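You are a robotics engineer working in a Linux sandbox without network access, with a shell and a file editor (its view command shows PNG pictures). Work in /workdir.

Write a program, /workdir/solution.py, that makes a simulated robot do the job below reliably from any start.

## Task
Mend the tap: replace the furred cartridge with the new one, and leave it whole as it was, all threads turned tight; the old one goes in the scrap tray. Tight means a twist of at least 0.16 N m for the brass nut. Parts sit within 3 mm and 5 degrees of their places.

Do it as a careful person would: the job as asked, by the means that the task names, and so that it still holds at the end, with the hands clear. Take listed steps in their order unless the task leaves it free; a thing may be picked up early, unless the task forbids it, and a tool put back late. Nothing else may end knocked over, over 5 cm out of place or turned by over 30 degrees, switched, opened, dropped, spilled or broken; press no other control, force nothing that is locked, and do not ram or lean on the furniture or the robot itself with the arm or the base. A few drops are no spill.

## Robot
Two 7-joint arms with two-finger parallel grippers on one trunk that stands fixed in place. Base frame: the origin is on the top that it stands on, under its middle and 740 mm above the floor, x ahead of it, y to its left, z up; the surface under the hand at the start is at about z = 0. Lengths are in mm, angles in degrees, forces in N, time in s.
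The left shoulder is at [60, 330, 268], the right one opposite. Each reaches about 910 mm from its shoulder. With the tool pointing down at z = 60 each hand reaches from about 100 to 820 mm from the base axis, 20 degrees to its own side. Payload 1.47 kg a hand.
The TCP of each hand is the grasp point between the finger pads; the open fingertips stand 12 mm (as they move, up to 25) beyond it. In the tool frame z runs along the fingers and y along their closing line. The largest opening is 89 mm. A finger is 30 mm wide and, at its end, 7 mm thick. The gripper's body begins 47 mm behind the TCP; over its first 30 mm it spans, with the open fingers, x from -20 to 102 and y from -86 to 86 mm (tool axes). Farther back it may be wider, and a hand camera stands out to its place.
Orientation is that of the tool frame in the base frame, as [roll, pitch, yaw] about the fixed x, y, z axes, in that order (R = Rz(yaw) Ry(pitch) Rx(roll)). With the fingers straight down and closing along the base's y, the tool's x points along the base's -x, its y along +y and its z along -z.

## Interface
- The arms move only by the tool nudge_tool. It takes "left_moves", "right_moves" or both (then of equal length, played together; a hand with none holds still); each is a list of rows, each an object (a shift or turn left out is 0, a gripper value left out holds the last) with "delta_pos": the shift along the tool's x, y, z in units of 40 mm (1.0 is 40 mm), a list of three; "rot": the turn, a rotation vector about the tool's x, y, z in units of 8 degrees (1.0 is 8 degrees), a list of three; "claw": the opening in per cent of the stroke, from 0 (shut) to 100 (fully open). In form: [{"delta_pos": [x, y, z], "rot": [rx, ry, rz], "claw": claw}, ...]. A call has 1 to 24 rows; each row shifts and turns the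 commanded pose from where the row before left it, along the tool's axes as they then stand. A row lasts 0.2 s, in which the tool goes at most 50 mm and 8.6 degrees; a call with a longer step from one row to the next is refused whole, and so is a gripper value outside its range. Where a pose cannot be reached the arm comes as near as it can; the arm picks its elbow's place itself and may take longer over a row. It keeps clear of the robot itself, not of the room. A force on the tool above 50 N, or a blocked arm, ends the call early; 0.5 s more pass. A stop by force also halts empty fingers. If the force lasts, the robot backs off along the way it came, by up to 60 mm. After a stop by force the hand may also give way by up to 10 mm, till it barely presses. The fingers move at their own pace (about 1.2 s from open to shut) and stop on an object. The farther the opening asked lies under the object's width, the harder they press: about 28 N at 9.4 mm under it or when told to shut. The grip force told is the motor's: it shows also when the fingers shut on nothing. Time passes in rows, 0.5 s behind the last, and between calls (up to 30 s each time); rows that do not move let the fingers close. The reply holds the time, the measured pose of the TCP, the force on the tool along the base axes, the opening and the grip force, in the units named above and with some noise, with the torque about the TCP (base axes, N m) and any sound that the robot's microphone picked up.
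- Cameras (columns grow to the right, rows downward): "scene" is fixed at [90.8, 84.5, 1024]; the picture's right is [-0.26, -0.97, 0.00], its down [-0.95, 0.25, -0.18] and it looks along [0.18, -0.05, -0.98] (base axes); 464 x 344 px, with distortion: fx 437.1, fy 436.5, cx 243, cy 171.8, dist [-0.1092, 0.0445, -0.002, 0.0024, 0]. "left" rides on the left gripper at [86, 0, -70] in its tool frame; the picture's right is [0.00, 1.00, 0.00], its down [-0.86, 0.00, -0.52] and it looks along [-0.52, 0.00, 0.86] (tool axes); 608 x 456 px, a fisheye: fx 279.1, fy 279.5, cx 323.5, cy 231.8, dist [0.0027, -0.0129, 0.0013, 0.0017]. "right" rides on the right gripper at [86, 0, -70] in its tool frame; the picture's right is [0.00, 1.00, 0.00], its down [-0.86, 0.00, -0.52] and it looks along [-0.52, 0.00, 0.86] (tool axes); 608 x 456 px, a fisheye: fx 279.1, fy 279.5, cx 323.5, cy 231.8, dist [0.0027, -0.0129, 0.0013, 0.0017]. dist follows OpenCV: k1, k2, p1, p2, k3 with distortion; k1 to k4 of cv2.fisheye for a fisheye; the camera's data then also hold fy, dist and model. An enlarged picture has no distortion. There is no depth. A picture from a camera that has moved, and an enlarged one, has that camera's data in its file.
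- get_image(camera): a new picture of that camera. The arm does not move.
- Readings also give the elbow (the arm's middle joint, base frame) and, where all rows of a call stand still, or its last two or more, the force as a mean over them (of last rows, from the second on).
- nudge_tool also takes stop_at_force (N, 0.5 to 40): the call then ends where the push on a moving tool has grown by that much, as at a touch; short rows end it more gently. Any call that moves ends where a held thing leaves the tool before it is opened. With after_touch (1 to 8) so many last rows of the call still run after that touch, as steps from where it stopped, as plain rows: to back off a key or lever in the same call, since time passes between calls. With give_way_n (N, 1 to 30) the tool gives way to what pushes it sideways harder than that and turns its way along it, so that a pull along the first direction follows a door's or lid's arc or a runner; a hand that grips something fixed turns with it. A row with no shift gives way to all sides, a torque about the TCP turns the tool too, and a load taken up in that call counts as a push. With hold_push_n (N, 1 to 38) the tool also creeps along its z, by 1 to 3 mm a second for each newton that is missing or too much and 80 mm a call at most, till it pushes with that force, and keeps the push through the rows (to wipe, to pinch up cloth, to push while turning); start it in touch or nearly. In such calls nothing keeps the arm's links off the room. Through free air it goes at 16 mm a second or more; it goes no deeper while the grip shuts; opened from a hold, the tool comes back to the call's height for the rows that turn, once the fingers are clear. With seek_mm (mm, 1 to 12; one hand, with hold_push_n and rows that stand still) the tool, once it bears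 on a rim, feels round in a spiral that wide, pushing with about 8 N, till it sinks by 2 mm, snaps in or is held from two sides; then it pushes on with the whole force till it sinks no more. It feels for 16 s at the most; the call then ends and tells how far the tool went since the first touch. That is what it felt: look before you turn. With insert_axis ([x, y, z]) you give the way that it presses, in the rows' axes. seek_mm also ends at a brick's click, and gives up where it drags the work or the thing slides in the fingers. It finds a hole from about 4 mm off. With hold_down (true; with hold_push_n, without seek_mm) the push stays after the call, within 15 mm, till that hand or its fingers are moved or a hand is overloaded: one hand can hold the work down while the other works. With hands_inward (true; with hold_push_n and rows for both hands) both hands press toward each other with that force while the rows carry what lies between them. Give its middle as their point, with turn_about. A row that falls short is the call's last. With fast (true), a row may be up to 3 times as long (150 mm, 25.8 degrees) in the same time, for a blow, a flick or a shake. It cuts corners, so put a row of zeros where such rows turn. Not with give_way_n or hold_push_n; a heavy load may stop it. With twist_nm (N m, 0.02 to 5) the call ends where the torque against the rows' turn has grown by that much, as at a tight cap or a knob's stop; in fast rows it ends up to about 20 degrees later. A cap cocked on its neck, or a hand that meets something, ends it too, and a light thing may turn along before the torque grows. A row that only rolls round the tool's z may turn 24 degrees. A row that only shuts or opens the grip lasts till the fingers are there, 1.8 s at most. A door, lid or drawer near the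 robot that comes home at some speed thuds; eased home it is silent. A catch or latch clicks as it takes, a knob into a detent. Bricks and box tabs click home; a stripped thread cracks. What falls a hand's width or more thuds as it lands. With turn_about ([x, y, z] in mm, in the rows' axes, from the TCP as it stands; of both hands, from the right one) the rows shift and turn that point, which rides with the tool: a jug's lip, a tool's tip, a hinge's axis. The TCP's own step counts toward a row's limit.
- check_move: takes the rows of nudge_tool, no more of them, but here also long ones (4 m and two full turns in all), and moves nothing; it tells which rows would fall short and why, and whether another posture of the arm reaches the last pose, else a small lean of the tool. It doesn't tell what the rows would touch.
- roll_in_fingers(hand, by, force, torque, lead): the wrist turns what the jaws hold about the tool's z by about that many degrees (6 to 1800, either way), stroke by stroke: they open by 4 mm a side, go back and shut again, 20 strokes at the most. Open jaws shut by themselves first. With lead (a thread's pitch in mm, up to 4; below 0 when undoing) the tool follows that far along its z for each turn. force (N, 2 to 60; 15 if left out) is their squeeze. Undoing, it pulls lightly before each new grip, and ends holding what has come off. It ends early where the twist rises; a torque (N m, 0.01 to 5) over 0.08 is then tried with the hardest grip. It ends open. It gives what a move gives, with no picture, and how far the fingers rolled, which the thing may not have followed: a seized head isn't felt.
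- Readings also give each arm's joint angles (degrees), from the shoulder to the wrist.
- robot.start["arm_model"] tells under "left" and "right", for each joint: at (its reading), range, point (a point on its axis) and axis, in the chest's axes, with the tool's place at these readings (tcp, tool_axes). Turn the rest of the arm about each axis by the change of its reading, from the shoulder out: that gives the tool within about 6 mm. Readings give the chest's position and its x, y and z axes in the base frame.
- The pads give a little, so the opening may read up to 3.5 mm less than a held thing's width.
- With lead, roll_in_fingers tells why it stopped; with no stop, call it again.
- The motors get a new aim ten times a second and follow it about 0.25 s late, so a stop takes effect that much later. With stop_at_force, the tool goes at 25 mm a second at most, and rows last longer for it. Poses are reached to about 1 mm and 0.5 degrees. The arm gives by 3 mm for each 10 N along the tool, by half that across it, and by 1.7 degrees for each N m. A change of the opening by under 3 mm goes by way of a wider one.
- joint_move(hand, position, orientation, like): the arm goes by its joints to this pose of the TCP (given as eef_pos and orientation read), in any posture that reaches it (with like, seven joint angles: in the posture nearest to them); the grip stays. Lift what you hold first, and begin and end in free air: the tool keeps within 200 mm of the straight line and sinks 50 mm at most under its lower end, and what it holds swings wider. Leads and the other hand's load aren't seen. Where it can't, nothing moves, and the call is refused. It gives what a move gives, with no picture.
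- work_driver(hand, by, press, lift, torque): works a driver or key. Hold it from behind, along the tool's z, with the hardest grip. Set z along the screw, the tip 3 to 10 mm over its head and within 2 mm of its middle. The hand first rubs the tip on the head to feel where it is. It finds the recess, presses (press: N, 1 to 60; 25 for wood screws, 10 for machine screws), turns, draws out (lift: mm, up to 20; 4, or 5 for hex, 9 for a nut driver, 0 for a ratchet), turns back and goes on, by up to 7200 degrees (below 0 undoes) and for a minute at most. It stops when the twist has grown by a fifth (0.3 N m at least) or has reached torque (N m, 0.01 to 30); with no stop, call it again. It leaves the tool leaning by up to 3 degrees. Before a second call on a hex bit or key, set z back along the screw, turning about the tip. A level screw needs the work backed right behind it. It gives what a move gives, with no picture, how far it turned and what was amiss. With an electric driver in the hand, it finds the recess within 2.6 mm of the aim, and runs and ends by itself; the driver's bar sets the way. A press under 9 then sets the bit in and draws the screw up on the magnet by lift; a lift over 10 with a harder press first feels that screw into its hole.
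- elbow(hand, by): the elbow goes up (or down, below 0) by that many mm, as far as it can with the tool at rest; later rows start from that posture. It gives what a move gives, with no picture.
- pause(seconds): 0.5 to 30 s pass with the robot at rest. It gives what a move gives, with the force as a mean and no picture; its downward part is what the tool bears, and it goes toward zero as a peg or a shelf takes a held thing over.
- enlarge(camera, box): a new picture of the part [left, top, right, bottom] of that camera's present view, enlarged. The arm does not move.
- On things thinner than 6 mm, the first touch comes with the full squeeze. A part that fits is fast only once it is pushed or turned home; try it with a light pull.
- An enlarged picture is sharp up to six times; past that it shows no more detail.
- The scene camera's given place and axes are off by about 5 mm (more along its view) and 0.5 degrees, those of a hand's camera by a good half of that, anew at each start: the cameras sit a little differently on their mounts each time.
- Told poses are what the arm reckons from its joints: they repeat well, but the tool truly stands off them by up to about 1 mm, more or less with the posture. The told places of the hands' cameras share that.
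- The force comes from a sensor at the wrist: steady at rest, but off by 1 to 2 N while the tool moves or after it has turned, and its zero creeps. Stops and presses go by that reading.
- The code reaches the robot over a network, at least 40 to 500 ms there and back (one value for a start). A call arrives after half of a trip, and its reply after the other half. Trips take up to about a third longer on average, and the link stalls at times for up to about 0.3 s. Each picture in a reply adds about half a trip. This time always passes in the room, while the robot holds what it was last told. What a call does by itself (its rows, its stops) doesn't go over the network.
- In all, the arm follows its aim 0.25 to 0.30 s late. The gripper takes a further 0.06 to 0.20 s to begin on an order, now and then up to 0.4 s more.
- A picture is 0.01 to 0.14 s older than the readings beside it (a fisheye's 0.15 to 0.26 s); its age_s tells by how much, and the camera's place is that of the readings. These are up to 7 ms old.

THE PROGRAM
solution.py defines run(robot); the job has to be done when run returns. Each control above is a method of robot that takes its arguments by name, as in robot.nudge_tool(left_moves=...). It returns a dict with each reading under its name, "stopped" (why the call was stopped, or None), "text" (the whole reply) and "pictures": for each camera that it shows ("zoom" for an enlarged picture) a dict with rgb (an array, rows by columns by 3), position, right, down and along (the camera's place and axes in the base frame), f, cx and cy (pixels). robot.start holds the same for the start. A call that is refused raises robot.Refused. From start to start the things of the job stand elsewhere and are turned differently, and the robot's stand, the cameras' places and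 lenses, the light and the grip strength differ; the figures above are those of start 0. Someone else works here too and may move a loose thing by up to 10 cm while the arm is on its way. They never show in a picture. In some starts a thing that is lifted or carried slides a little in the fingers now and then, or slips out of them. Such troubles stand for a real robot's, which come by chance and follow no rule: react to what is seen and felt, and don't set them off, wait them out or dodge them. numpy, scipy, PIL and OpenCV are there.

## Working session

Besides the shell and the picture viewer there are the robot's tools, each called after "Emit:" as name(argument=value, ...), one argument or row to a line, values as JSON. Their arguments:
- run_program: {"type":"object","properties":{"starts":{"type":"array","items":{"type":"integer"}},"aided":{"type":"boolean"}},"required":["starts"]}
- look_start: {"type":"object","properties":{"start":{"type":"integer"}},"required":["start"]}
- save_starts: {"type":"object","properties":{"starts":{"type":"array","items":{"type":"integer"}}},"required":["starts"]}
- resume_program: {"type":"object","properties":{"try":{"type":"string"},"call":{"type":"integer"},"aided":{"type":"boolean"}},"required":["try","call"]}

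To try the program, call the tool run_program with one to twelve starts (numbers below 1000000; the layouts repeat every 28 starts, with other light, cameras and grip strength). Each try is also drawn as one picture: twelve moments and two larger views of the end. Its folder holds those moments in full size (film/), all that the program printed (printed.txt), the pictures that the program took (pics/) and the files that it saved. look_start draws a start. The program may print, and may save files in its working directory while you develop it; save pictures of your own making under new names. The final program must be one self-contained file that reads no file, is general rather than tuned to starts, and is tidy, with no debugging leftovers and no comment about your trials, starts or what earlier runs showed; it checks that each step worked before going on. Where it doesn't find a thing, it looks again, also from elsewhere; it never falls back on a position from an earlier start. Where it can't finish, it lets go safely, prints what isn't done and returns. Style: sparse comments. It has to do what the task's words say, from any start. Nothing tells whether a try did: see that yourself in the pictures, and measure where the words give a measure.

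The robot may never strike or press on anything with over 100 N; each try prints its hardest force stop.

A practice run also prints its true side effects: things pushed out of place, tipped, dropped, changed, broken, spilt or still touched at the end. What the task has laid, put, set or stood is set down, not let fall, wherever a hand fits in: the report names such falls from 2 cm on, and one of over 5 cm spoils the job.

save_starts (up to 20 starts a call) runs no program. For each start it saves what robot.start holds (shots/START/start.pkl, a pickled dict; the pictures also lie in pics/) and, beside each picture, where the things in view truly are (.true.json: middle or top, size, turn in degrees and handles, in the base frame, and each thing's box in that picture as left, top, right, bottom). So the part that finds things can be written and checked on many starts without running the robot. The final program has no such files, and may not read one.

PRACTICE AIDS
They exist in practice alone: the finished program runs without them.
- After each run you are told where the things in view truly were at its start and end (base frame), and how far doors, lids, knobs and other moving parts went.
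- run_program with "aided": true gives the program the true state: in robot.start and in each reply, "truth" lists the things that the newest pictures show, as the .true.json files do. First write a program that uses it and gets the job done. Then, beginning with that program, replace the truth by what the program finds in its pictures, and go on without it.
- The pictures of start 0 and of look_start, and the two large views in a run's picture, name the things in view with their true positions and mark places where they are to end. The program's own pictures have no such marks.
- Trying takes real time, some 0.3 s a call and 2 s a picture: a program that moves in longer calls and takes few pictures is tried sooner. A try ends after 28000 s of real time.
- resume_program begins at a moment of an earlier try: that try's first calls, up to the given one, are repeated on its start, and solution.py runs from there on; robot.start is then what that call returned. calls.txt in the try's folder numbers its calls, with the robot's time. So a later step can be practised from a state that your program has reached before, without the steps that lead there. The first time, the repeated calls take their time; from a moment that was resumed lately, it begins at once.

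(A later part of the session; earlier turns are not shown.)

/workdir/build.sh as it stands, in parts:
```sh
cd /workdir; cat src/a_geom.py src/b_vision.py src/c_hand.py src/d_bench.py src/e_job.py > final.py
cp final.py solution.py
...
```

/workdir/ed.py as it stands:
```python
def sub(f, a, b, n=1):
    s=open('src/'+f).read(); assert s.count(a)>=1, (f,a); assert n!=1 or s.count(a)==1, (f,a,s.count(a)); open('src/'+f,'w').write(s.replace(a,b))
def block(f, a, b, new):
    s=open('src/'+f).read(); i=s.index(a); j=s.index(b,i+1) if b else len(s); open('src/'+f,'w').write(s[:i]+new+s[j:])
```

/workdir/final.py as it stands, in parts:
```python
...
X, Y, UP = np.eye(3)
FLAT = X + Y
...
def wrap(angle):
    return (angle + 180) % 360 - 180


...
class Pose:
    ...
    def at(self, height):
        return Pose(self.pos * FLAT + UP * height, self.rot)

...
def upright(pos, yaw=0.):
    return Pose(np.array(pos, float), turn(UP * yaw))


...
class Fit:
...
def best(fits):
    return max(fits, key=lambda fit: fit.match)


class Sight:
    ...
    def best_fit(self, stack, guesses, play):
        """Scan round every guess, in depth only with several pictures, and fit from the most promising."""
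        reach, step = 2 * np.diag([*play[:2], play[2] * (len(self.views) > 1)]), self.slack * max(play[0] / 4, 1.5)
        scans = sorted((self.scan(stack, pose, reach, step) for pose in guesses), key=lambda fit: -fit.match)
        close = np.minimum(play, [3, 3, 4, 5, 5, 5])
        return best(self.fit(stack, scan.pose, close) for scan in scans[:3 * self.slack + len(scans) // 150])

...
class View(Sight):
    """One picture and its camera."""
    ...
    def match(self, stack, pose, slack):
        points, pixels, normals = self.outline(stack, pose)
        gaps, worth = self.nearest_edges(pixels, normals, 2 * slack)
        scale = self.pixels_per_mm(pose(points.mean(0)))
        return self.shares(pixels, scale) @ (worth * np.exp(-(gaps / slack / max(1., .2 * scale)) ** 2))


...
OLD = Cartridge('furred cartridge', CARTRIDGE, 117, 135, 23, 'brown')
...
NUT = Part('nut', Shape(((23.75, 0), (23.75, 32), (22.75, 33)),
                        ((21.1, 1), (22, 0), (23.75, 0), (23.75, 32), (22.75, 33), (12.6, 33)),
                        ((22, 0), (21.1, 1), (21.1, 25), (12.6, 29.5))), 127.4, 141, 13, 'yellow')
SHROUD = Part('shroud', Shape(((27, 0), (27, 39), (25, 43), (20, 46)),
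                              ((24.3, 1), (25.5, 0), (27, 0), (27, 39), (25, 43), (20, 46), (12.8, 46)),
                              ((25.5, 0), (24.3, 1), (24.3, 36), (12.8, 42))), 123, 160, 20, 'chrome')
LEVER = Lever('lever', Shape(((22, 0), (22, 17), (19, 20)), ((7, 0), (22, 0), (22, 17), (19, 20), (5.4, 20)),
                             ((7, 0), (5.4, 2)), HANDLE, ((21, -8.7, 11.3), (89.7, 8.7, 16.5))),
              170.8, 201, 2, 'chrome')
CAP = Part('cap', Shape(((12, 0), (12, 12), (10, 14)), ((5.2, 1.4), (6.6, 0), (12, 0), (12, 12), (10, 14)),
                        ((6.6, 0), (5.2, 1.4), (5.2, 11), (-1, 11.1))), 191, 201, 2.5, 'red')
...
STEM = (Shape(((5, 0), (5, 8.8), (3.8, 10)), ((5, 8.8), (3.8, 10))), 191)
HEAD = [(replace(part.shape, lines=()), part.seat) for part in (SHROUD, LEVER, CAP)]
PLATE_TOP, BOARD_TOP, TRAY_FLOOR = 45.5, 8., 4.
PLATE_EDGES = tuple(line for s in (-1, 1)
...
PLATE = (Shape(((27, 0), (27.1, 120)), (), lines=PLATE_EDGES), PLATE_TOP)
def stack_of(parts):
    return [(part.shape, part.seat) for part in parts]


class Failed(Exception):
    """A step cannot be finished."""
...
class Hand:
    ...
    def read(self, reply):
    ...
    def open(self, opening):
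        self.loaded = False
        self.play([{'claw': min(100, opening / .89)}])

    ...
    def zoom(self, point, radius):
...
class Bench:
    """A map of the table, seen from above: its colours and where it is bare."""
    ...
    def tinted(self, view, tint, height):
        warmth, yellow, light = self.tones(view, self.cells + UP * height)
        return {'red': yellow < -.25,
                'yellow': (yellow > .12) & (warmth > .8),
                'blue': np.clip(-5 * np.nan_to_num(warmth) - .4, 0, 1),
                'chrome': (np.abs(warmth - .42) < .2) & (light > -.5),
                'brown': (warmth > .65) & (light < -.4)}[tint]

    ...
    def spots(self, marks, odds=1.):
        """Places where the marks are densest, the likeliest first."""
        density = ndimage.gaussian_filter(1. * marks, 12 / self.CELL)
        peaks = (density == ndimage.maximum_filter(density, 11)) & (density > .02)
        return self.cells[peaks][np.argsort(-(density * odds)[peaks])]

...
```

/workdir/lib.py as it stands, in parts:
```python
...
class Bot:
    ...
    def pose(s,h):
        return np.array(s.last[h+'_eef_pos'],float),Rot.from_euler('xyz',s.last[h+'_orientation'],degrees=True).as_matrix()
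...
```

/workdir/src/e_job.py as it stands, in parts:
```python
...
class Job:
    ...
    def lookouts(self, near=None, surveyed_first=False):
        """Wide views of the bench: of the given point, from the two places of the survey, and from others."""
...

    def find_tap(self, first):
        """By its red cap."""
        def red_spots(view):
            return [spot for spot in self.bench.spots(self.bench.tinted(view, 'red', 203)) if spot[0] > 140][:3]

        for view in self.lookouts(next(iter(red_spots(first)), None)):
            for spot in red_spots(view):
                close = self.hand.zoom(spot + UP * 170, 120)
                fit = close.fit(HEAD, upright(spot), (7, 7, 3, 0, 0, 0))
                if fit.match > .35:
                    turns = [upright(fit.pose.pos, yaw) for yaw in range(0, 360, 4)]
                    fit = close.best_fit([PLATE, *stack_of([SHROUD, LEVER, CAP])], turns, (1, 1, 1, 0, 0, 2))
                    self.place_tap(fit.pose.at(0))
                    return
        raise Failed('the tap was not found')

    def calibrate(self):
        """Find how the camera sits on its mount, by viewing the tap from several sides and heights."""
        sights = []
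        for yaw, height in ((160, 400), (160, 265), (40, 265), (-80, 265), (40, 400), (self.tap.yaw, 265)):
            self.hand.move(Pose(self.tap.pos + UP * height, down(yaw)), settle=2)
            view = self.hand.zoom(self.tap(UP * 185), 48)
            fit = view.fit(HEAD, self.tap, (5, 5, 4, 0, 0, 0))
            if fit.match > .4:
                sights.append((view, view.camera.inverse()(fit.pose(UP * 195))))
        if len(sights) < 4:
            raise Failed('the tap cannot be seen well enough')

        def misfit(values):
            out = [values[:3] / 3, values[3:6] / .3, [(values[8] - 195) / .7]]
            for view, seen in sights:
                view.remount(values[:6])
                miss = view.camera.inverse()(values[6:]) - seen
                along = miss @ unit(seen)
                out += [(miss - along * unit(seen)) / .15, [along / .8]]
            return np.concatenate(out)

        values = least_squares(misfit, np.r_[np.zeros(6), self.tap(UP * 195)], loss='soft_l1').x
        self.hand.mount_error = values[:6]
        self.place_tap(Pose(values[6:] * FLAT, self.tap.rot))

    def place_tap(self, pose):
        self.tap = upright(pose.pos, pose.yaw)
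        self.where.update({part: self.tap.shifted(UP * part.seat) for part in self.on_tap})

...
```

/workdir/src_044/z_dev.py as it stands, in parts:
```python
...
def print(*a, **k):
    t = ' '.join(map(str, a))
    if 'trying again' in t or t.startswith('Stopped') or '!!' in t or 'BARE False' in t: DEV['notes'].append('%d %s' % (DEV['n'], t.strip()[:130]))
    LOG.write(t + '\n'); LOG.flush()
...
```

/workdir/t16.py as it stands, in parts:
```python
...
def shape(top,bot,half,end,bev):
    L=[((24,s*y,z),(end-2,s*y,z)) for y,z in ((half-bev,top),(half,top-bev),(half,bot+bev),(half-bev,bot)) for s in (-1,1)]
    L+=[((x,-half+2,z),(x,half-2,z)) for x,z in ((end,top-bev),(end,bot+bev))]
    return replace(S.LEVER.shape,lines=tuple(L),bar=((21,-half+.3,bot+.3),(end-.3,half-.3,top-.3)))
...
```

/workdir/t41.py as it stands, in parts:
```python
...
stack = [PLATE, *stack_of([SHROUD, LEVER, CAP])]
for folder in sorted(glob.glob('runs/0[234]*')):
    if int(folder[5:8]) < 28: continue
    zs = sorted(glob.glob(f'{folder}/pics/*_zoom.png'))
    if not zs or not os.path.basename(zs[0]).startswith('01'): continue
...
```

```bash
cd /workdir && cat > t42.py <<'E'
import sys, glob, json, os
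import numpy as np, cv2
from final import *
def load(f, err=np.zeros(6)):
    d = json.load(open(f[:-4] + '.json')); d['rgb'] = cv2.imread(f)[..., ::-1]; return View(d, err)
stack = [PLATE, *stack_of([SHROUD, LEVER, CAP])]
H = [(replace(LEVER.shape, rims=()), LEVER.seat)]
out=[]
for folder in sorted(glob.glob('runs/0[234]*')):
    if int(folder[5:8]) < 28: continue
    zs = sorted(glob.glob(f'{folder}/pics/*_zoom.png'))
    if not zs or not os.path.basename(zs[0]).startswith('01'): continue
    close = load(zs[0])
    h, w = close.rgb.shape[:2]
    ray = close.camera.rot @ np.r_[(np.array([w, h]) / 2 - close.centre) / close.focal, 1]
    spot = (close.camera.pos + ray * (170 - close.camera.pos[2]) / ray[2]) * FLAT
    fit = close.fit(HEAD, upright(spot), (7, 7, 3, 0, 0, 0))
    if fit.match < .35: continue
    turns = [upright(fit.pose.pos, yaw) for yaw in range(0, 360, 2)]
    f2 = close.best_fit(stack, turns, (1, 1, 1, 0, 0, 2))
    ls = [close.match(H, f2.pose @ upright(0*X, 90*k), 2) for k in range(4)]
    allr = np.array([close.match(H, fit.pose @ upright(0*X, k), 2) for k in range(0,360,2)])
    b = 2*allr.argmax(); other = max(m for k, m in zip(range(0,360,2), allr) if abs(wrap(k-b))>25)
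    print(folder, round(f2.pose.yaw, 1), round(f2.match, 2), np.round(ls, 2), b, allr.max().round(2), round(other,2), flush=True)
    out.append((max(ls), sorted(ls)[-2], allr.max()-other))
out=np.array(out); print(out.min(0), out.max(0), (out[:,0]-out[:,1]).min())
E
timeout 560 python3 t42.py
```

```text
runs/028_start84 84.4 0.59 [0.75 0.01 0.   0.  ] 84 0.63 0.02
runs/028_start86 117.9 0.53 [0.69 0.02 0.   0.01] 118 0.69 0.06
runs/028_start88 109.2 0.56 [0.75 0.02 0.   0.01] 110 0.59 0.05
runs/028_start89 95.5 0.58 [0.69 0.04 0.03 0.04] 96 0.61 0.12
runs/028_start90 92.8 0.47 [0.63 0.02 0.01 0.02] 92 0.78 0.05
runs/028_start91 117.7 0.55 [0.68 0.01 0.01 0.03] 118 0.63 0.06
runs/028_start93 85.8 0.58 [0.82 0.01 0.01 0.01] 86 0.8 0.04
runs/028_start94 86.2 0.53 [0.8  0.05 0.05 0.05] 86 0.76 0.12
runs/028_start95 104.3 0.53 [0.71 0.04 0.01 0.01] 104 0.68 0.04
runs/030_start112 84.3 0.58 [0.74 0.   0.   0.  ] 84 0.65 0.02
runs/030_start114 117.8 0.59 [0.69 0.01 0.   0.01] 118 0.71 0.06
runs/030_start115 108.6 0.6 [0.7  0.05 0.05 0.06] 108 0.65 0.1
runs/030_start116 109.4 0.6 [0.73 0.01 0.02 0.01] 110 0.56 0.05
runs/030_start117 95.2 0.58 [0.58 0.03 0.02 0.04] 96 0.58 0.13
runs/030_start118 92.5 0.51 [0.77 0.02 0.   0.02] 92 0.59 0.03
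runs/030_start119 117.5 0.65 [0.66 0.01 0.01 0.02] 118 0.56 0.07
runs/030_start121 85.8 0.52 [0.79 0.02 0.01 0.01] 86 0.76 0.04
runs/030_start122 85.8 0.54 [0.81 0.05 0.06 0.05] 86 0.78 0.14
runs/030_start123 104.1 0.53 [0.69 0.02 0.   0.  ] 104 0.68 0.03
runs/032_start112 84.2 0.57 [0.73 0.   0.   0.  ] 84 0.65 0.02
runs/032_start114 117.9 0.55 [0.7  0.01 0.   0.01] 118 0.69 0.06
runs/032_start115 108.6 0.59 [0.71 0.05 0.05 0.06] 108 0.65 0.1
runs/032_start116 109.4 0.57 [0.72 0.01 0.02 0.01] 110 0.57 0.05
runs/032_start117 95.2 0.57 [0.57 0.03 0.02 0.03] 96 0.58 0.12
runs/032_start118 92.5 0.51 [0.77 0.02 0.   0.02] 92 0.58 0.03
runs/032_start119 117.4 0.64 [0.66 0.01 0.01 0.02] 116 0.53 0.05
runs/032_start121 85.7 0.52 [0.78 0.02 0.01 0.01] 86 0.71 0.04
runs/032_start122 85.8 0.57 [0.79 0.05 0.07 0.05] 86 0.76 0.13
runs/032_start123 104.0 0.53 [0.69 0.02 0.   0.  ] 104 0.67 0.03
runs/033_start141 75.6 0.51 [0.72 0.01 0.01 0.  ] 76 0.68 0.06
runs/033_start142 117.0 0.52 [0.65 0.02 0.01 0.02] 118 0.69 0.07
runs/033_start144 109.5 0.6 [0.68 0.01 0.   0.02] 110 0.54 0.05
runs/033_start146 92.3 0.61 [0.79 0.02 0.01 0.04] 92 0.65 0.05
runs/033_start147 117.8 0.55 [0.71 0.   0.01 0.01] 118 0.69 0.07
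runs/033_start148 92.3 0.6 [0.71 0.05 0.06 0.07] 92 0.66 0.09
runs/033_start149 86.2 0.61 [0.82 0.04 0.01 0.02] 86 0.79 0.05
runs/033_start152 86.8 0.6 [0.74 0.01 0.   0.02] 88 0.6 0.12
runs/033_start153 92.2 0.48 [0.53 0.01 0.01 0.01] 94 0.61 0.06
runs/034_start168 84.4 0.51 [0.78 0.   0.01 0.  ] 84 0.64 0.02
runs/034_start170 117.1 0.53 [0.69 0.02 0.   0.02] 118 0.58 0.07
runs/034_start172 109.5 0.56 [0.76 0.01 0.   0.03] 110 0.65 0.05
runs/034_start174 92.3 0.63 [0.72 0.03 0.01 0.04] 92 0.64 0.06
runs/034_start175 116.1 0.52 [0.66 0.   0.   0.02] 116 0.64 0.05
runs/034_start177 85.5 0.59 [0.74 0.02 0.01 0.01] 86 0.61 0.04
runs/034_start179 103.9 0.46 [0.65 0.03 0.   0.  ] 104 0.67 0.04
runs/035_start197 75.5 0.68 [0.81 0.01 0.01 0.  ] 76 0.62 0.05
runs/035_start198 116.8 0.53 [0.67 0.02 0.   0.01] 118 0.69 0.05
runs/035_start199 108.7 0.57 [0.75 0.06 0.05 0.07] 108 0.63 0.1
runs/035_start200 109.5 0.69 [0.71 0.01 0.01 0.01] 110 0.57 0.04
runs/035_start201 95.4 0.61 [0.64 0.02 0.02 0.03] 96 0.63 0.14
runs/035_start202 92.0 0.61 [0.83 0.01 0.01 0.01] 92 0.82 0.06
runs/035_start203 118.6 0.5 [0.61 0.01 0.01 0.01] 118 0.67 0.1
runs/035_start204 92.2 0.57 [0.7  0.04 0.06 0.06] 92 0.7 0.09
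runs/035_start205 85.9 0.7 [0.84 0.03 0.01 0.01] 86 0.83 0.05
runs/035_start206 85.9 0.59 [0.82 0.03 0.05 0.04] 86 0.8 0.11
runs/035_start207 103.5 0.57 [0.72 0.02 0.   0.  ] 104 0.67 0.04
runs/038_start14 107.7 0.51 [0.56 0.05 0.04 0.04] 108 0.58 0.08
runs/038_start15 121.0 0.54 [0.66 0.04 0.04 0.04] 122 0.61 0.07
runs/038_start17 108.7 0.48 [0.61 0.05 0.05 0.06] 110 0.59 0.08
runs/041_start226 117.9 0.65 [0.71 0.01 0.01 0.01] 118 0.73 0.07
runs/041_start227 108.8 0.59 [0.69 0.05 0.05 0.06] 108 0.58 0.09
runs/041_start228 109.7 0.62 [0.69 0.01 0.   0.01] 110 0.62 0.04
runs/041_start233 85.5 0.58 [0.81 0.04 0.02 0.01] 86 0.61 0.04
runs/041_start234 85.6 0.52 [0.78 0.04 0.06 0.06] 86 0.71 0.12
runs/041_start236 86.9 0.54 [0.7  0.01 0.01 0.02] 88 0.7 0.11
runs/041_start237 93.0 0.52 [0.78 0.01 0.01 0.03] 94 0.63 0.04
runs/041_start238 107.7 0.53 [0.57 0.05 0.04 0.04] 108 0.58 0.07
runs/041_start239 120.6 0.55 [0.65 0.05 0.05 0.06] 122 0.61 0.08
runs/041_start241 109.7 0.59 [0.66 0.06 0.05 0.06] 110 0.6 0.09
runs/044_start252 84.0 0.58 [0.83 0.01 0.   0.  ] 84 0.83 0.03
runs/044_start253 76.0 0.65 [0.81 0.01 0.01 0.  ] 76 0.81 0.05
runs/044_start254 117.6 0.57 [0.73 0.02 0.01 0.02] 118 0.67 0.07
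runs/044_start255 108.7 0.61 [0.72 0.05 0.05 0.06] 108 0.62 0.09
runs/044_start256 109.7 0.63 [0.69 0.01 0.01 0.01] 110 0.59 0.04
runs/044_start258 92.3 0.67 [0.84 0.01 0.01 0.03] 92 0.75 0.06
runs/044_start259 116.3 0.47 [0.63 0.01 0.   0.01] 116 0.55 0.05
runs/044_start261 86.1 0.56 [0.75 0.03 0.01 0.02] 86 0.75 0.04
runs/044_start264 86.8 0.54 [0.7  0.   0.02 0.01] 88 0.52 0.08
runs/044_start265 93.1 0.58 [0.84 0.02 0.01 0.04] 94 0.65 0.05
[0.53185705 0.00365457 0.43381312] [0.84156335 0.07097764 0.79638274] 0.5101595926120057
```

```bash
cd /workdir && cat > e14.py <<'E'
from ed import sub, block
block('e_job.py', "    def find_tap(self, first):", "    def calibrate(self):", '''    def find_tap(self, first):
        """By its red cap; the lever's handle tells which way it points."""
        def red_spots(view):
            return [spot for spot in self.bench.spots(self.bench.tinted(view, 'red', 203)) if spot[0] > 140][:3]

        for view in self.lookouts(next(iter(red_spots(first)), None)):
            for spot in red_spots(view):
                close = self.hand.zoom(spot + UP * 170, 120)
                head = close.fit(HEAD, upright(spot), (7, 7, 3, 0, 0, 0))
                turns = [upright(head.pose.pos, yaw) for yaw in range(0, 360, 2)]
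                handle = best(Fit(pose, close.match(POINTER, pose, slack=2)) for pose in turns)
                if head.match > .35 and handle.match > .3:
                    fit = close.fit([PLATE, *stack_of([SHROUD, LEVER, CAP])], handle.pose, (1, 1, 1, 0, 0, 2))
                    self.place_tap(fit.pose.at(0))
                    return
        raise Failed('the tap was not found')

''')
import glob
f = [f for f in ('a_geom.py','b_vision.py','c_hand.py','d_bench.py') if 'HEAD = [' in open('src/'+f).read()][0]
sub(f, "PLATE_TOP, BOARD_TOP, TRAY_FLOOR", "POINTER = [(replace(LEVER.shape, rims=()), LEVER.seat)]\nPLATE_TOP, BOARD_TOP, TRAY_FLOOR")
E
python3 e14.py && sh build.sh && cat > t43.py <<'E'
import sys, glob, json, os
import numpy as np, cv2
from final import *
def load(f, err=np.zeros(6)):
    d = json.load(open(f[:-4] + '.json')); d['rgb'] = cv2.imread(f)[..., ::-1]; return View(d, err)
class H: pass
for folder in sorted(glob.glob('runs/04[14]*') + glob.glob('runs/03[258]*')):
    job = Job.__new__(Job); job.on_tap = [OLD, NUT, SHROUD, LEVER, CAP]; job.where = {}
    wide = sorted(glob.glob(f'{folder}/pics/*_right.png'))[1:]
    zs = sorted(glob.glob(f'{folder}/pics/*_zoom.png'))
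    if not zs: continue
    first = int(os.path.basename(zs[0])[:3])
    before = [load(f) for f in wide if int(os.path.basename(f)[:3]) < first]
    if len(before) < 3: continue
    job.bench = Bench(before[:-1]); job.hand = H(); it = iter(zs); job.hand.zoom = lambda *a: load(next(it))
    job.lookouts = lambda *a: iter([before[-1]])
    try:
        job.find_tap(before[0]); print(folder[5:], job.tap.pos.round(1), round(job.tap.yaw, 1), flush=True)
    except Failed as e: print(folder, e)
E
timeout 560 python3 t43.py
```

```text
1597 solution.py
032_start112 [315.4 131.4   0. ] 84.2
032_start113 [262.3 131.8   0. ] 75.9
032_start114 [336.1  44.    0. ] 117.9
032_start115 [313.4 210.4   0. ] 108.6
032_start116 [353.3  77.6   0. ] 110.2
032_start117 [384.4 202.8   0. ] 95.2
032_start118 [342.7  99.5   0. ] 92.5
032_start119 [302.8  98.8   0. ] 116.7
032_start120 [335.5 194.6   0. ] 92.1
032_start121 [310.3  91.7   0. ] 86.6
032_start122 [377.8 141.5   0. ] 85.8
032_start123 [266.8  42.8   0. ] 104.1
035_start196 [314.  132.2   0. ] 85.6
035_start197 [264.6 134.1   0. ] 75.5
035_start198 [339.9  39.9   0. ] 117.7
035_start199 [305.1 209.3   0. ] 108.7
035_start200 [352.4  81.4   0. ] 109.5
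035_start201 [382.1 196.1   0. ] 95.4
035_start202 [347.4 104.3   0. ] 92.0
035_start203 [299.  94.   0.] 118.5
035_start204 [336.6 194.9   0. ] 92.2
035_start205 [311.5  93.2   0. ] 85.9
035_start206 [379.8 140.1   0. ] 85.9
035_start207 [270.4  47.2   0. ] 103.7
038_start14 [295.8 182.7   0. ] 107.7
038_start15 [299.7 192.3   0. ] 121.8
038_start17 [364.7 167.4   0. ] 110.0
041_start225 [263.  134.8   0. ] 75.8
041_start226 [341.4  39.7   0. ] 117.9
041_start227 [307.6 210.1   0. ] 108.8
041_start228 [350.3  78.3   0. ] 109.7
041_start230 [340.7 105.7   0. ] 92.1
041_start233 [308.9  94.6   0. ] 85.5
041_start234 [379.8 140.9   0. ] 85.9
041_start236 [368.7  92.8   0. ] 87.7
041_start237 [299.   73.3   0. ] 94.0
041_start238 [298.4 185.    0. ] 107.7
041_start239 [308.7 190.7   0. ] 120.6
041_start241 [369.3 169.    0. ] 109.7
044_start252 [314.3 130.4   0. ] 84.9
044_start253 [263.  132.2   0. ] 76.0
044_start254 [336.5  39.1   0. ] 117.6
044_start255 [305.8 210.    0. ] 108.6
044_start256 [354.8  76.8   0. ] 109.7
044_start257 [380.9 201.1   0. ] 95.4
044_start258 [346.8 103.8   0. ] 92.3
044_start259 [303.1 101.1   0. ] 116.3
044_start260 [335.1 195.9   0. ] 92.4
044_start261 [312.6  94.8   0. ] 86.1
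044_start264 [366.2  90.2   0. ] 86.8
044_start265 [305.4  69.    0. ] 93.9
```

Emit:
run_program(
  starts=[16,18,19,20,21,22,23,24,25,26,27],
  aided=false,
)

```text
start 16: the simulator could not run this start; take another

start 18: the program ran to its end; ended at 527 s after 258 calls; force stops 0; side effects: none; picture: runs/045_start18/film.png
truly, at the start (base frame, mm): mixer tap middle [317.0, 203.0, 72.0], turned -92.0 degrees; new cartridge middle [442.0, 260.0, 50.0], turned 44.0 degrees; chrome shroud middle [315.0, 155.0, 146.0], turned -92.0 degrees; tap lever middle [316.0, 190.0, 181.0], turned -92.0 degrees; lever cap middle [315.0, 155.0, 198.0], turned -92.0 degrees; scrap tray top [381.0, -23.0, 12.0], turned -91.0 degrees; scrap tray middle [381.0, -23.0, 22.0], turned -91.0 degrees; mixer tap leaflet middle [613.0, 160.0, 133.0], turned -91.0 degrees; blue work board middle [349.0, 197.0, 4.0], turned -91.0 degrees
truly, at the end (base frame, mm): mixer tap middle [316.0, 203.0, 72.0], turned -92.0 degrees; new cartridge middle [315.0, 156.0, 159.0], turned 132.0 degrees; chrome shroud middle [315.0, 156.0, 146.0], turned -109.0 degrees; tap lever middle [316.0, 190.0, 181.0], turned -92.0 degrees; lever cap middle [315.0, 156.0, 198.0], turned -92.0 degrees; furred cartridge middle [380.0, -23.0, 54.0], turned -89.0 degrees; scrap tray top [381.0, -23.0, 12.0], turned -91.0 degrees; blue work board middle [348.0, 197.0, 4.0], turned -91.0 degrees; scrap tray middle [381.0, -23.0, 22.0], turned -91.0 degrees; mixer tap leaflet middle [613.0, 160.0, 133.0], turned -91.0 degrees

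start 19: the program ran to its end; ended at 493 s after 242 calls; force stops 0; side effects: none; picture: runs/045_start19/film.png
truly, at the start (base frame, mm): mixer tap middle [365.0, 198.0, 72.0], turned -79.0 degrees; new cartridge middle [147.0, 35.0, 42.0], turned -73.0 degrees; chrome shroud middle [374.0, 152.0, 146.0], turned -79.0 degrees; tap lever middle [368.0, 185.0, 181.0], turned -79.0 degrees; lever cap middle [374.0, 152.0, 198.0], turned -79.0 degrees; scrap tray top [346.0, -39.0, 12.0], turned 60.0 degrees; mixer tap leaflet middle [617.0, 242.0, 133.0], turned -89.0 degrees; blue work board middle [359.0, 168.0, 4.0], turned -88.0 degrees; scrap tray middle [346.0, -39.0, 22.0], turned 60.0 degrees
truly, at the end (base frame, mm): mixer tap middle [366.0, 198.0, 72.0], turned -79.0 degrees; new cartridge middle [375.0, 152.0, 159.0], turned 24.0 degrees; chrome shroud middle [375.0, 152.0, 146.0], turned -86.0 degrees; tap lever middle [369.0, 185.0, 181.0], turned -79.0 degrees; lever cap middle [375.0, 152.0, 198.0], turned -79.0 degrees; furred cartridge middle [347.0, -37.0, 54.0], turned -120.0 degrees; scrap tray top [347.0, -39.0, 12.0], turned 60.0 degrees; blue work board middle [360.0, 169.0, 4.0], turned -88.0 degrees; mixer tap leaflet middle [617.0, 242.0, 133.0], turned -89.0 degrees; scrap tray middle [347.0, -39.0, 22.0], turned 60.0 degrees

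start 20: the program ran to its end; ended at 612 s after 279 calls; force stops 0; side effects: none; picture: runs/045_start20/film.png
truly, at the start (base frame, mm): mixer tap middle [366.0, 100.0, 72.0], turned -92.0 degrees; new cartridge middle [168.0, -140.0, 42.0], turned -87.0 degrees; chrome shroud middle [364.0, 52.0, 146.0], turned -92.0 degrees; tap lever middle [365.0, 86.0, 181.0], turned -92.0 degrees; lever cap middle [364.0, 52.0, 198.0], turned -92.0 degrees; scrap tray top [311.0, -205.0, 12.0], turned 137.0 degrees; blue work board middle [350.0, 27.0, 4.0], turned -90.0 degrees; mixer tap leaflet middle [610.0, 31.0, 133.0], turned -91.0 degrees; scrap tray middle [311.0, -205.0, 22.0], turned 137.0 degrees
truly, at the end (base frame, mm): mixer tap middle [365.0, 100.0, 72.0], turned -92.0 degrees; new cartridge middle [363.0, 53.0, 159.0], turned 17.0 degrees; chrome shroud middle [363.0, 54.0, 146.0], turned -92.0 degrees; tap lever middle [364.0, 87.0, 181.0], turned -91.0 degrees; lever cap middle [364.0, 53.0, 198.0], turned -92.0 degrees; furred cartridge middle [309.0, -204.0, 54.0], turned -33.0 degrees; scrap tray top [311.0, -205.0, 12.0], turned 137.0 degrees; blue work board middle [349.0, 28.0, 4.0], turned -90.0 degrees; mixer tap leaflet middle [610.0, 31.0, 133.0], turned -91.0 degrees; scrap tray middle [311.0, -205.0, 22.0], turned 137.0 degrees
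fit the nut: it slipped out of the fingers; trying again

start 21: the program ran to its end; ended at 611 s after 258 calls; force stops 0; side effects: none; picture: runs/045_start21/film.png
truly, at the start (base frame, mm): mixer tap middle [308.0, 173.0, 72.0], turned -79.0 degrees; new cartridge middle [258.0, -33.0, 50.0], turned 160.0 degrees; chrome shroud middle [316.0, 127.0, 146.0], turned -79.0 degrees; tap lever middle [310.0, 160.0, 181.0], turned -79.0 degrees; lever cap middle [316.0, 127.0, 198.0], turned -79.0 degrees; scrap tray top [218.0, -139.0, 12.0], turned -73.0 degrees; mixer tap leaflet middle [561.0, 91.0, 133.0], turned -88.0 degrees; blue work board middle [286.0, 100.0, 4.0], turned -90.0 degrees
truly, at the end (base frame, mm): mixer tap middle [309.0, 174.0, 72.0], turned -80.0 degrees; new cartridge middle [317.0, 127.0, 159.0], turned -175.0 degrees; chrome shroud middle [318.0, 127.0, 146.0], turned -79.0 degrees; tap lever middle [311.0, 160.0, 181.0], turned -80.0 degrees; lever cap middle [317.0, 127.0, 198.0], turned -79.0 degrees; furred cartridge middle [220.0, -140.0, 54.0], turned 109.0 degrees; scrap tray top [219.0, -139.0, 12.0], turned -73.0 degrees; blue work board middle [287.0, 101.0, 4.0], turned -90.0 degrees; mixer tap leaflet middle [561.0, 91.0, 133.0], turned -88.0 degrees; scrap tray middle [219.0, -139.0, 22.0], turned -73.0 degrees

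start 22: the program ran to its end; ended at 602 s after 265 calls; force stops 0; side effects: none; picture: runs/045_start22/film.png
truly, at the start (base frame, mm): mixer tap middle [296.0, 214.0, 72.0], turned -101.0 degrees; new cartridge middle [226.0, -45.0, 50.0], turned -132.0 degrees; chrome shroud middle [287.0, 167.0, 146.0], turned -101.0 degrees; tap lever middle [294.0, 201.0, 181.0], turned -101.0 degrees; lever cap middle [287.0, 167.0, 198.0], turned -101.0 degrees; scrap tray top [330.0, -40.0, 12.0], turned -90.0 degrees; scrap tray middle [330.0, -40.0, 22.0], turned -90.0 degrees
truly, at the end (base frame, mm): mixer tap middle [296.0, 214.0, 72.0], turned -101.0 degrees; new cartridge middle [287.0, 168.0, 159.0], turned -50.0 degrees; chrome shroud middle [286.0, 167.0, 146.0], turned -102.0 degrees; tap lever middle [294.0, 201.0, 181.0], turned -100.0 degrees; lever cap middle [287.0, 167.0, 198.0], turned -115.0 degrees; furred cartridge middle [329.0, -38.0, 54.0], turned -91.0 degrees; scrap tray top [330.0, -40.0, 12.0], turned -90.0 degrees; blue work board middle [295.0, 180.0, 4.0], turned -90.0 degrees; mixer tap leaflet middle [565.0, 180.0, 133.0], turned -90.0 degrees; scrap tray middle [330.0, -40.0, 22.0], turned -90.0 degrees
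take off the lever: it slipped out of the fingers; trying again

start 23: the program ran to its end; ended at 917 s after 369 calls; force stops 0; side effects: none; picture: runs/045_start23/film.png
truly, at the start (base frame, mm): mixer tap middle [358.0, 229.0, 72.0], turned -129.0 degrees; new cartridge middle [151.0, -73.0, 17.0], turned -82.0 degrees; chrome shroud middle [328.0, 192.0, 146.0], turned -129.0 degrees; tap lever middle [350.0, 219.0, 181.0], turned -129.0 degrees; lever cap middle [328.0, 192.0, 198.0], turned -129.0 degrees; scrap tray top [362.0, -49.0, 12.0], turned 120.0 degrees; scrap tray middle [362.0, -49.0, 22.0], turned 120.0 degrees; mixer tap leaflet middle [612.0, 162.0, 133.0], turned -89.0 degrees; blue work board middle [341.0, 130.0, 4.0], turned -88.0 degrees
truly, at the end (base frame, mm): mixer tap middle [358.0, 229.0, 72.0], turned -129.0 degrees; chrome shroud middle [328.0, 191.0, 146.0], turned -128.0 degrees; tap lever middle [350.0, 218.0, 181.0], turned -129.0 degrees; lever cap middle [328.0, 192.0, 198.0], turned -130.0 degrees; furred cartridge middle [361.0, -48.0, 54.0], turned -60.0 degrees; scrap tray top [362.0, -50.0, 12.0], turned 120.0 degrees; blue work board middle [340.0, 130.0, 4.0], turned -88.0 degrees; mixer tap leaflet middle [612.0, 162.0, 133.0], turned -89.0 degrees; scrap tray middle [362.0, -50.0, 22.0], turned 120.0 degrees
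take off the lever: it slipped out of the fingers; trying again

start 24: the program ran to its end; ended at 502 s after 247 calls; force stops 0; side effects: none; picture: runs/045_start24/film.png
truly, at the start (base frame, mm): mixer tap middle [337.0, 37.0, 72.0], turned -86.0 degrees; new cartridge middle [267.0, -198.0, 50.0], turned 43.0 degrees; chrome shroud middle [340.0, -11.0, 146.0], turned -86.0 degrees; tap lever middle [338.0, 23.0, 181.0], turned -86.0 degrees; lever cap middle [340.0, -11.0, 198.0], turned -86.0 degrees; scrap tray top [407.0, -186.0, 12.0], turned -89.0 degrees; blue work board middle [366.0, 33.0, 4.0], turned -89.0 degrees; mixer tap leaflet middle [615.0, 30.0, 133.0], turned -90.0 degrees; scrap tray middle [407.0, -186.0, 22.0], turned -89.0 degrees
truly, at the end (base frame, mm): mixer tap middle [337.0, 36.0, 72.0], turned -86.0 degrees; new cartridge middle [340.0, -11.0, 159.0], turned -180.0 degrees; chrome shroud middle [341.0, -12.0, 146.0], turned -52.0 degrees; tap lever middle [339.0, 23.0, 181.0], turned -87.0 degrees; lever cap middle [340.0, -11.0, 198.0], turned 98.0 degrees; furred cartridge middle [408.0, -184.0, 54.0], turned -90.0 degrees; scrap tray top [407.0, -187.0, 12.0], turned -89.0 degrees; blue work board middle [366.0, 32.0, 4.0], turned -89.0 degrees; scrap tray middle [407.0, -187.0, 22.0], turned -89.0 degrees; mixer tap leaflet middle [615.0, 30.0, 133.0], turned -90.0 degrees

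start 25: the program ran to its end; ended at 576 s after 267 calls; force stops 0; side effects: none; picture: runs/045_start25/film.png
truly, at the start (base frame, mm): mixer tap middle [381.0, 229.0, 72.0], turned -91.0 degrees; new cartridge middle [242.0, 190.0, 50.0], turned 31.0 degrees; chrome shroud middle [380.0, 182.0, 146.0], turned -91.0 degrees; tap lever middle [381.0, 216.0, 181.0], turned -91.0 degrees; lever cap middle [380.0, 182.0, 198.0], turned -91.0 degrees; scrap tray top [242.0, 6.0, 12.0], turned 29.0 degrees; mixer tap leaflet middle [611.0, 254.0, 133.0], turned -91.0 degrees; blue work board middle [343.0, 232.0, 4.0], turned -89.0 degrees; scrap tray middle [242.0, 6.0, 22.0], turned 29.0 degrees
truly, at the end (base frame, mm): mixer tap middle [381.0, 229.0, 72.0], turned -91.0 degrees; new cartridge middle [381.0, 182.0, 159.0], turned 180.0 degrees; chrome shroud middle [381.0, 182.0, 146.0], turned -77.0 degrees; tap lever middle [382.0, 216.0, 181.0], turned -91.0 degrees; lever cap middle [381.0, 182.0, 198.0], turned -91.0 degrees; furred cartridge middle [245.0, 6.0, 54.0], turned -151.0 degrees; scrap tray top [243.0, 6.0, 12.0], turned 29.0 degrees; blue work board middle [344.0, 232.0, 4.0], turned -89.0 degrees; mixer tap leaflet middle [611.0, 254.0, 133.0], turned -91.0 degrees; scrap tray middle [243.0, 6.0, 22.0], turned 29.0 degrees
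take off the nut: it slipped out of the fingers; trying again

start 26: the program ran to its end; ended at 565 s after 271 calls; force stops 0; side effects: none; picture: runs/045_start26/film.png
truly, at the start (base frame, mm): mixer tap middle [264.0, 168.0, 72.0], turned -95.0 degrees; new cartridge middle [132.0, 3.0, 42.0], turned 141.0 degrees; chrome shroud middle [260.0, 121.0, 146.0], turned -95.0 degrees; tap lever middle [263.0, 155.0, 181.0], turned -95.0 degrees; lever cap middle [260.0, 121.0, 198.0], turned -95.0 degrees; scrap tray top [311.0, -87.0, 12.0], turned 88.0 degrees; mixer tap leaflet middle [562.0, 197.0, 133.0], turned -89.0 degrees; scrap tray middle [311.0, -87.0, 22.0], turned 88.0 degrees; blue work board middle [289.0, 117.0, 4.0], turned -84.0 degrees
truly, at the end (base frame, mm): mixer tap middle [265.0, 168.0, 72.0], turned -95.0 degrees; new cartridge middle [260.0, 121.0, 159.0], turned -134.0 degrees; chrome shroud middle [260.0, 121.0, 146.0], turned -96.0 degrees; tap lever middle [263.0, 155.0, 181.0], turned -94.0 degrees; lever cap middle [260.0, 121.0, 198.0], turned -70.0 degrees; furred cartridge middle [311.0, -86.0, 54.0], turned -91.0 degrees; scrap tray top [311.0, -86.0, 12.0], turned 88.0 degrees; blue work board middle [289.0, 117.0, 4.0], turned -84.0 degrees; scrap tray middle [311.0, -86.0, 22.0], turned 88.0 degrees; mixer tap leaflet middle [562.0, 197.0, 133.0], turned -89.0 degrees
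take off the nut: it slipped out of the fingers; trying again

start 27: the program ran to its end; ended at 685 s after 298 calls; force stops 0; side effects: none; picture: runs/045_start27/film.png
truly, at the start (base frame, mm): mixer tap middle [329.0, 23.0, 72.0], turned -86.0 degrees; new cartridge middle [169.0, -167.0, 17.0], turned -93.0 degrees; chrome shroud middle [332.0, -24.0, 146.0], turned -86.0 degrees; tap lever middle [330.0, 10.0, 181.0], turned -86.0 degrees; lever cap middle [332.0, -24.0, 198.0], turned -86.0 degrees; scrap tray top [342.0, -238.0, 12.0], turned 24.0 degrees; scrap tray middle [342.0, -238.0, 22.0], turned 24.0 degrees; mixer tap leaflet middle [614.0, 130.0, 133.0], turned -91.0 degrees; blue work board middle [360.0, -16.0, 4.0], turned -90.0 degrees
truly, at the end (base frame, mm): mixer tap middle [330.0, 23.0, 72.0], turned -86.0 degrees; new cartridge middle [333.0, -24.0, 159.0], turned -142.0 degrees; chrome shroud middle [333.0, -24.0, 146.0], turned -97.0 degrees; tap lever middle [331.0, 10.0, 181.0], turned -86.0 degrees; lever cap middle [333.0, -24.0, 198.0], turned -88.0 degrees; furred cartridge middle [343.0, -237.0, 54.0], turned -156.0 degrees; scrap tray top [342.0, -238.0, 12.0], turned 24.0 degrees; blue work board middle [360.0, -16.0, 4.0], turned -90.0 degrees; scrap tray middle [342.0, -238.0, 22.0], turned 24.0 degrees; mixer tap leaflet middle [614.0, 130.0, 133.0], turned -91.0 degrees
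```

View /workdir/runs/045_start23/film.png

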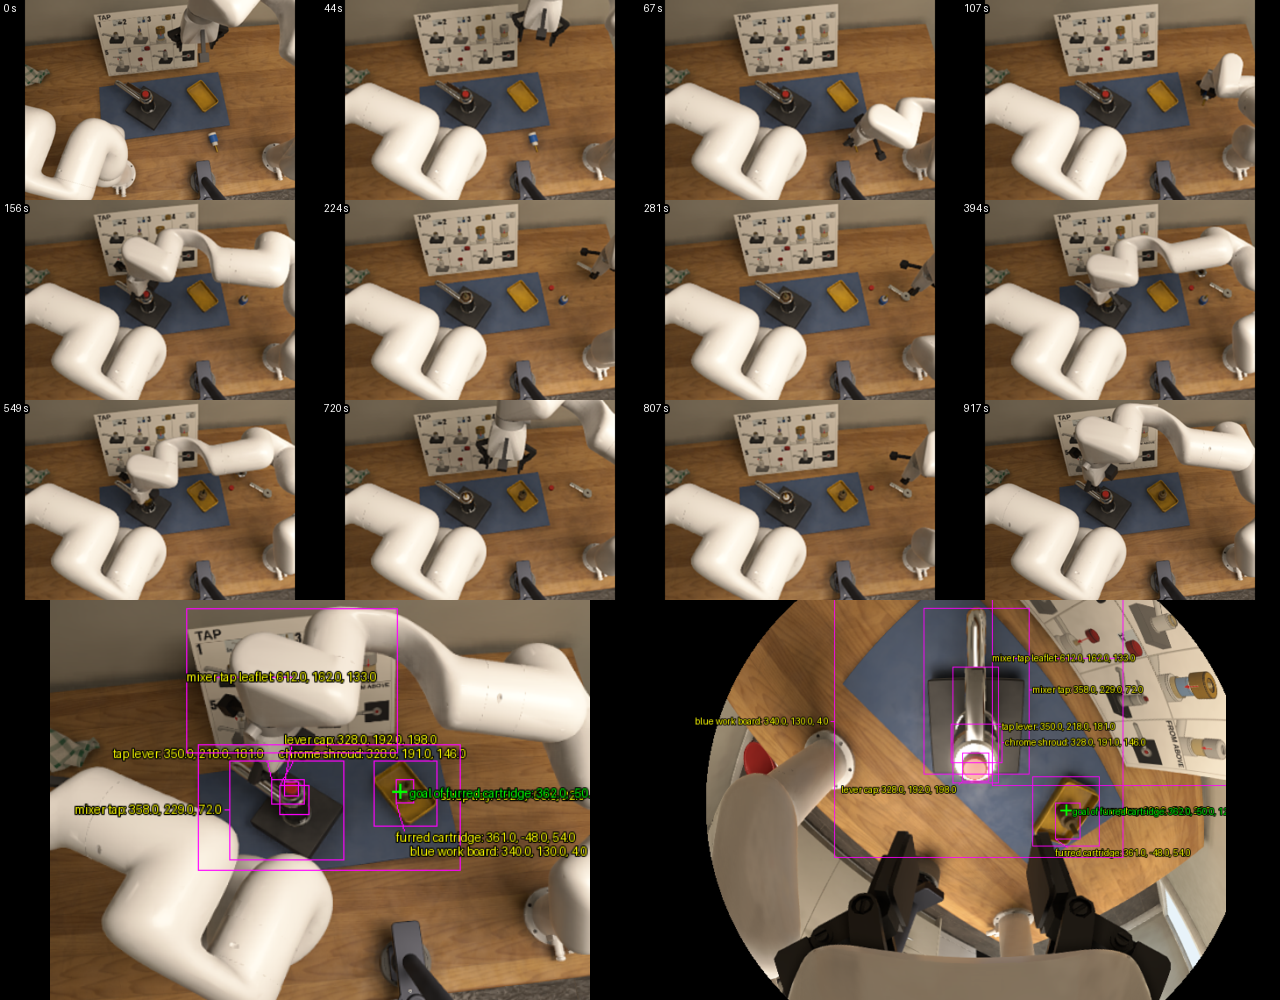

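```bash
cd /workdir; cp -r src src_045; cp solution.py solution_045.py; ls runs/045_start23/pics/*.png | sed 's/.*\///' | tr '\n' ' '; cat mont.py
```

```text
000_left.png 000_right.png 000_scene.png 003_right.png 006_right.png 008_right.png 009_zoom.png 012_zoom.png 014_zoom.png 017_zoom.png 020_zoom.png 023_zoom.png 025_zoom.png 028_right.png 029_zoom.png 031_right.png 032_zoom.png 036_right.png 037_zoom.png 038_zoom.png 039_zoom.png 043_zoom.png 049_zoom.png 053_zoom.png 068_right.png 071_zoom.png 079_zoom.png 087_zoom.png 096_zoom.png 106_right.png 108_zoom.png 115_zoom.png 118_right.png 119_zoom.png 122_zoom.png 132_right.png 134_zoom.png 140_right.png 141_zoom.png 142_zoom.png 146_zoom.png 151_zoom.png 155_zoom.png 163_right.png 165_zoom.png 172_zoom.png 180_right.png 182_zoom.png 189_zoom.png 228_right.png 230_zoom.png 237_zoom.png 245_right.png 247_zoom.png 252_zoom.png 254_right.png 257_zoom.png 263_zoom.png 264_zoom.png 270_zoom.png 274_zoom.png 280_zoom.png 281_zoom.png 319_zoom.png 322_zoom.png 327_zoom.png 328_zoom.png 336_zoom.png 339_zoom.png 341_right.png 342_zoom.png 343_zoom.png 345_zoom.png 346_zoom.png 348_right.png 349_zoom.png 350_zoom.png 351_zoom.png 353_zoom.png 355_right.png 356_zoom.png 357_zoom.png 358_zoom.png 359_zoom.png 363_zoom.png 367_zoom.png 370_zoom.png 378_right.png 380_zoom.png 386_zoom.png 393_zoom.png 394_zoom.png 401_zoom.png 404_zoom.png 411_zoom.png 412_zoom.png 418_zoom.png 421_zoom.png import sys,cv2,numpy as np
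def mont(files,out,cols=3,w=None,rot=False):
    ims=[cv2.imread(f) if isinstance(f,str) else f for f in files]
    if rot: ims=[cv2.rotate(i,cv2.ROTATE_180) for i in ims]
    if w: ims=[cv2.resize(i,(w,int(i.shape[0]*w/i.shape[1])),interpolation=cv2.INTER_AREA if w<i.shape[1] else cv2.INTER_CUBIC) for i in ims]
    H=max(i.shape[0] for i in ims);W=max(i.shape[1] for i in ims)
    rows=(len(ims)+cols-1)//cols
    o=np.zeros((rows*H,cols*W,3),np.uint8)
    for k,i in enumerate(ims):
        o[k//cols*H:k//cols*H+i.shape[0],k%cols*W:k%cols*W+i.shape[1]]=i
        if isinstance(files[k],str): cv2.putText(o,'/'.join(files[k].split('/')[-3:]).replace('/pics',''),(k%cols*W+3,k//cols*H+14),0,0.45,(0,255,0),1)
    cv2.imwrite(out,o)
if __name__=='__main__':
    mont(sys.argv[4:],sys.argv[1],int(sys.argv[2]),int(sys.argv[3]) or None)
```

```bash
cd /workdir && P=runs/045_start23/pics; python3 mont.py v/a.png 5 300 $P/252_zoom.png $P/257_zoom.png $P/263_zoom.png $P/270_zoom.png $P/281_zoom.png $P/319_zoom.png $P/328_zoom.png $P/336_zoom.png $P/339_zoom.png $P/341_right.png $P/342_zoom.png $P/343_zoom.png $P/346_zoom.png $P/349_zoom.png $P/353_zoom.png $P/356_zoom.png $P/359_zoom.png $P/363_zoom.png $P/370_zoom.png $P/386_zoom.png
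```

```text
(no output)
```

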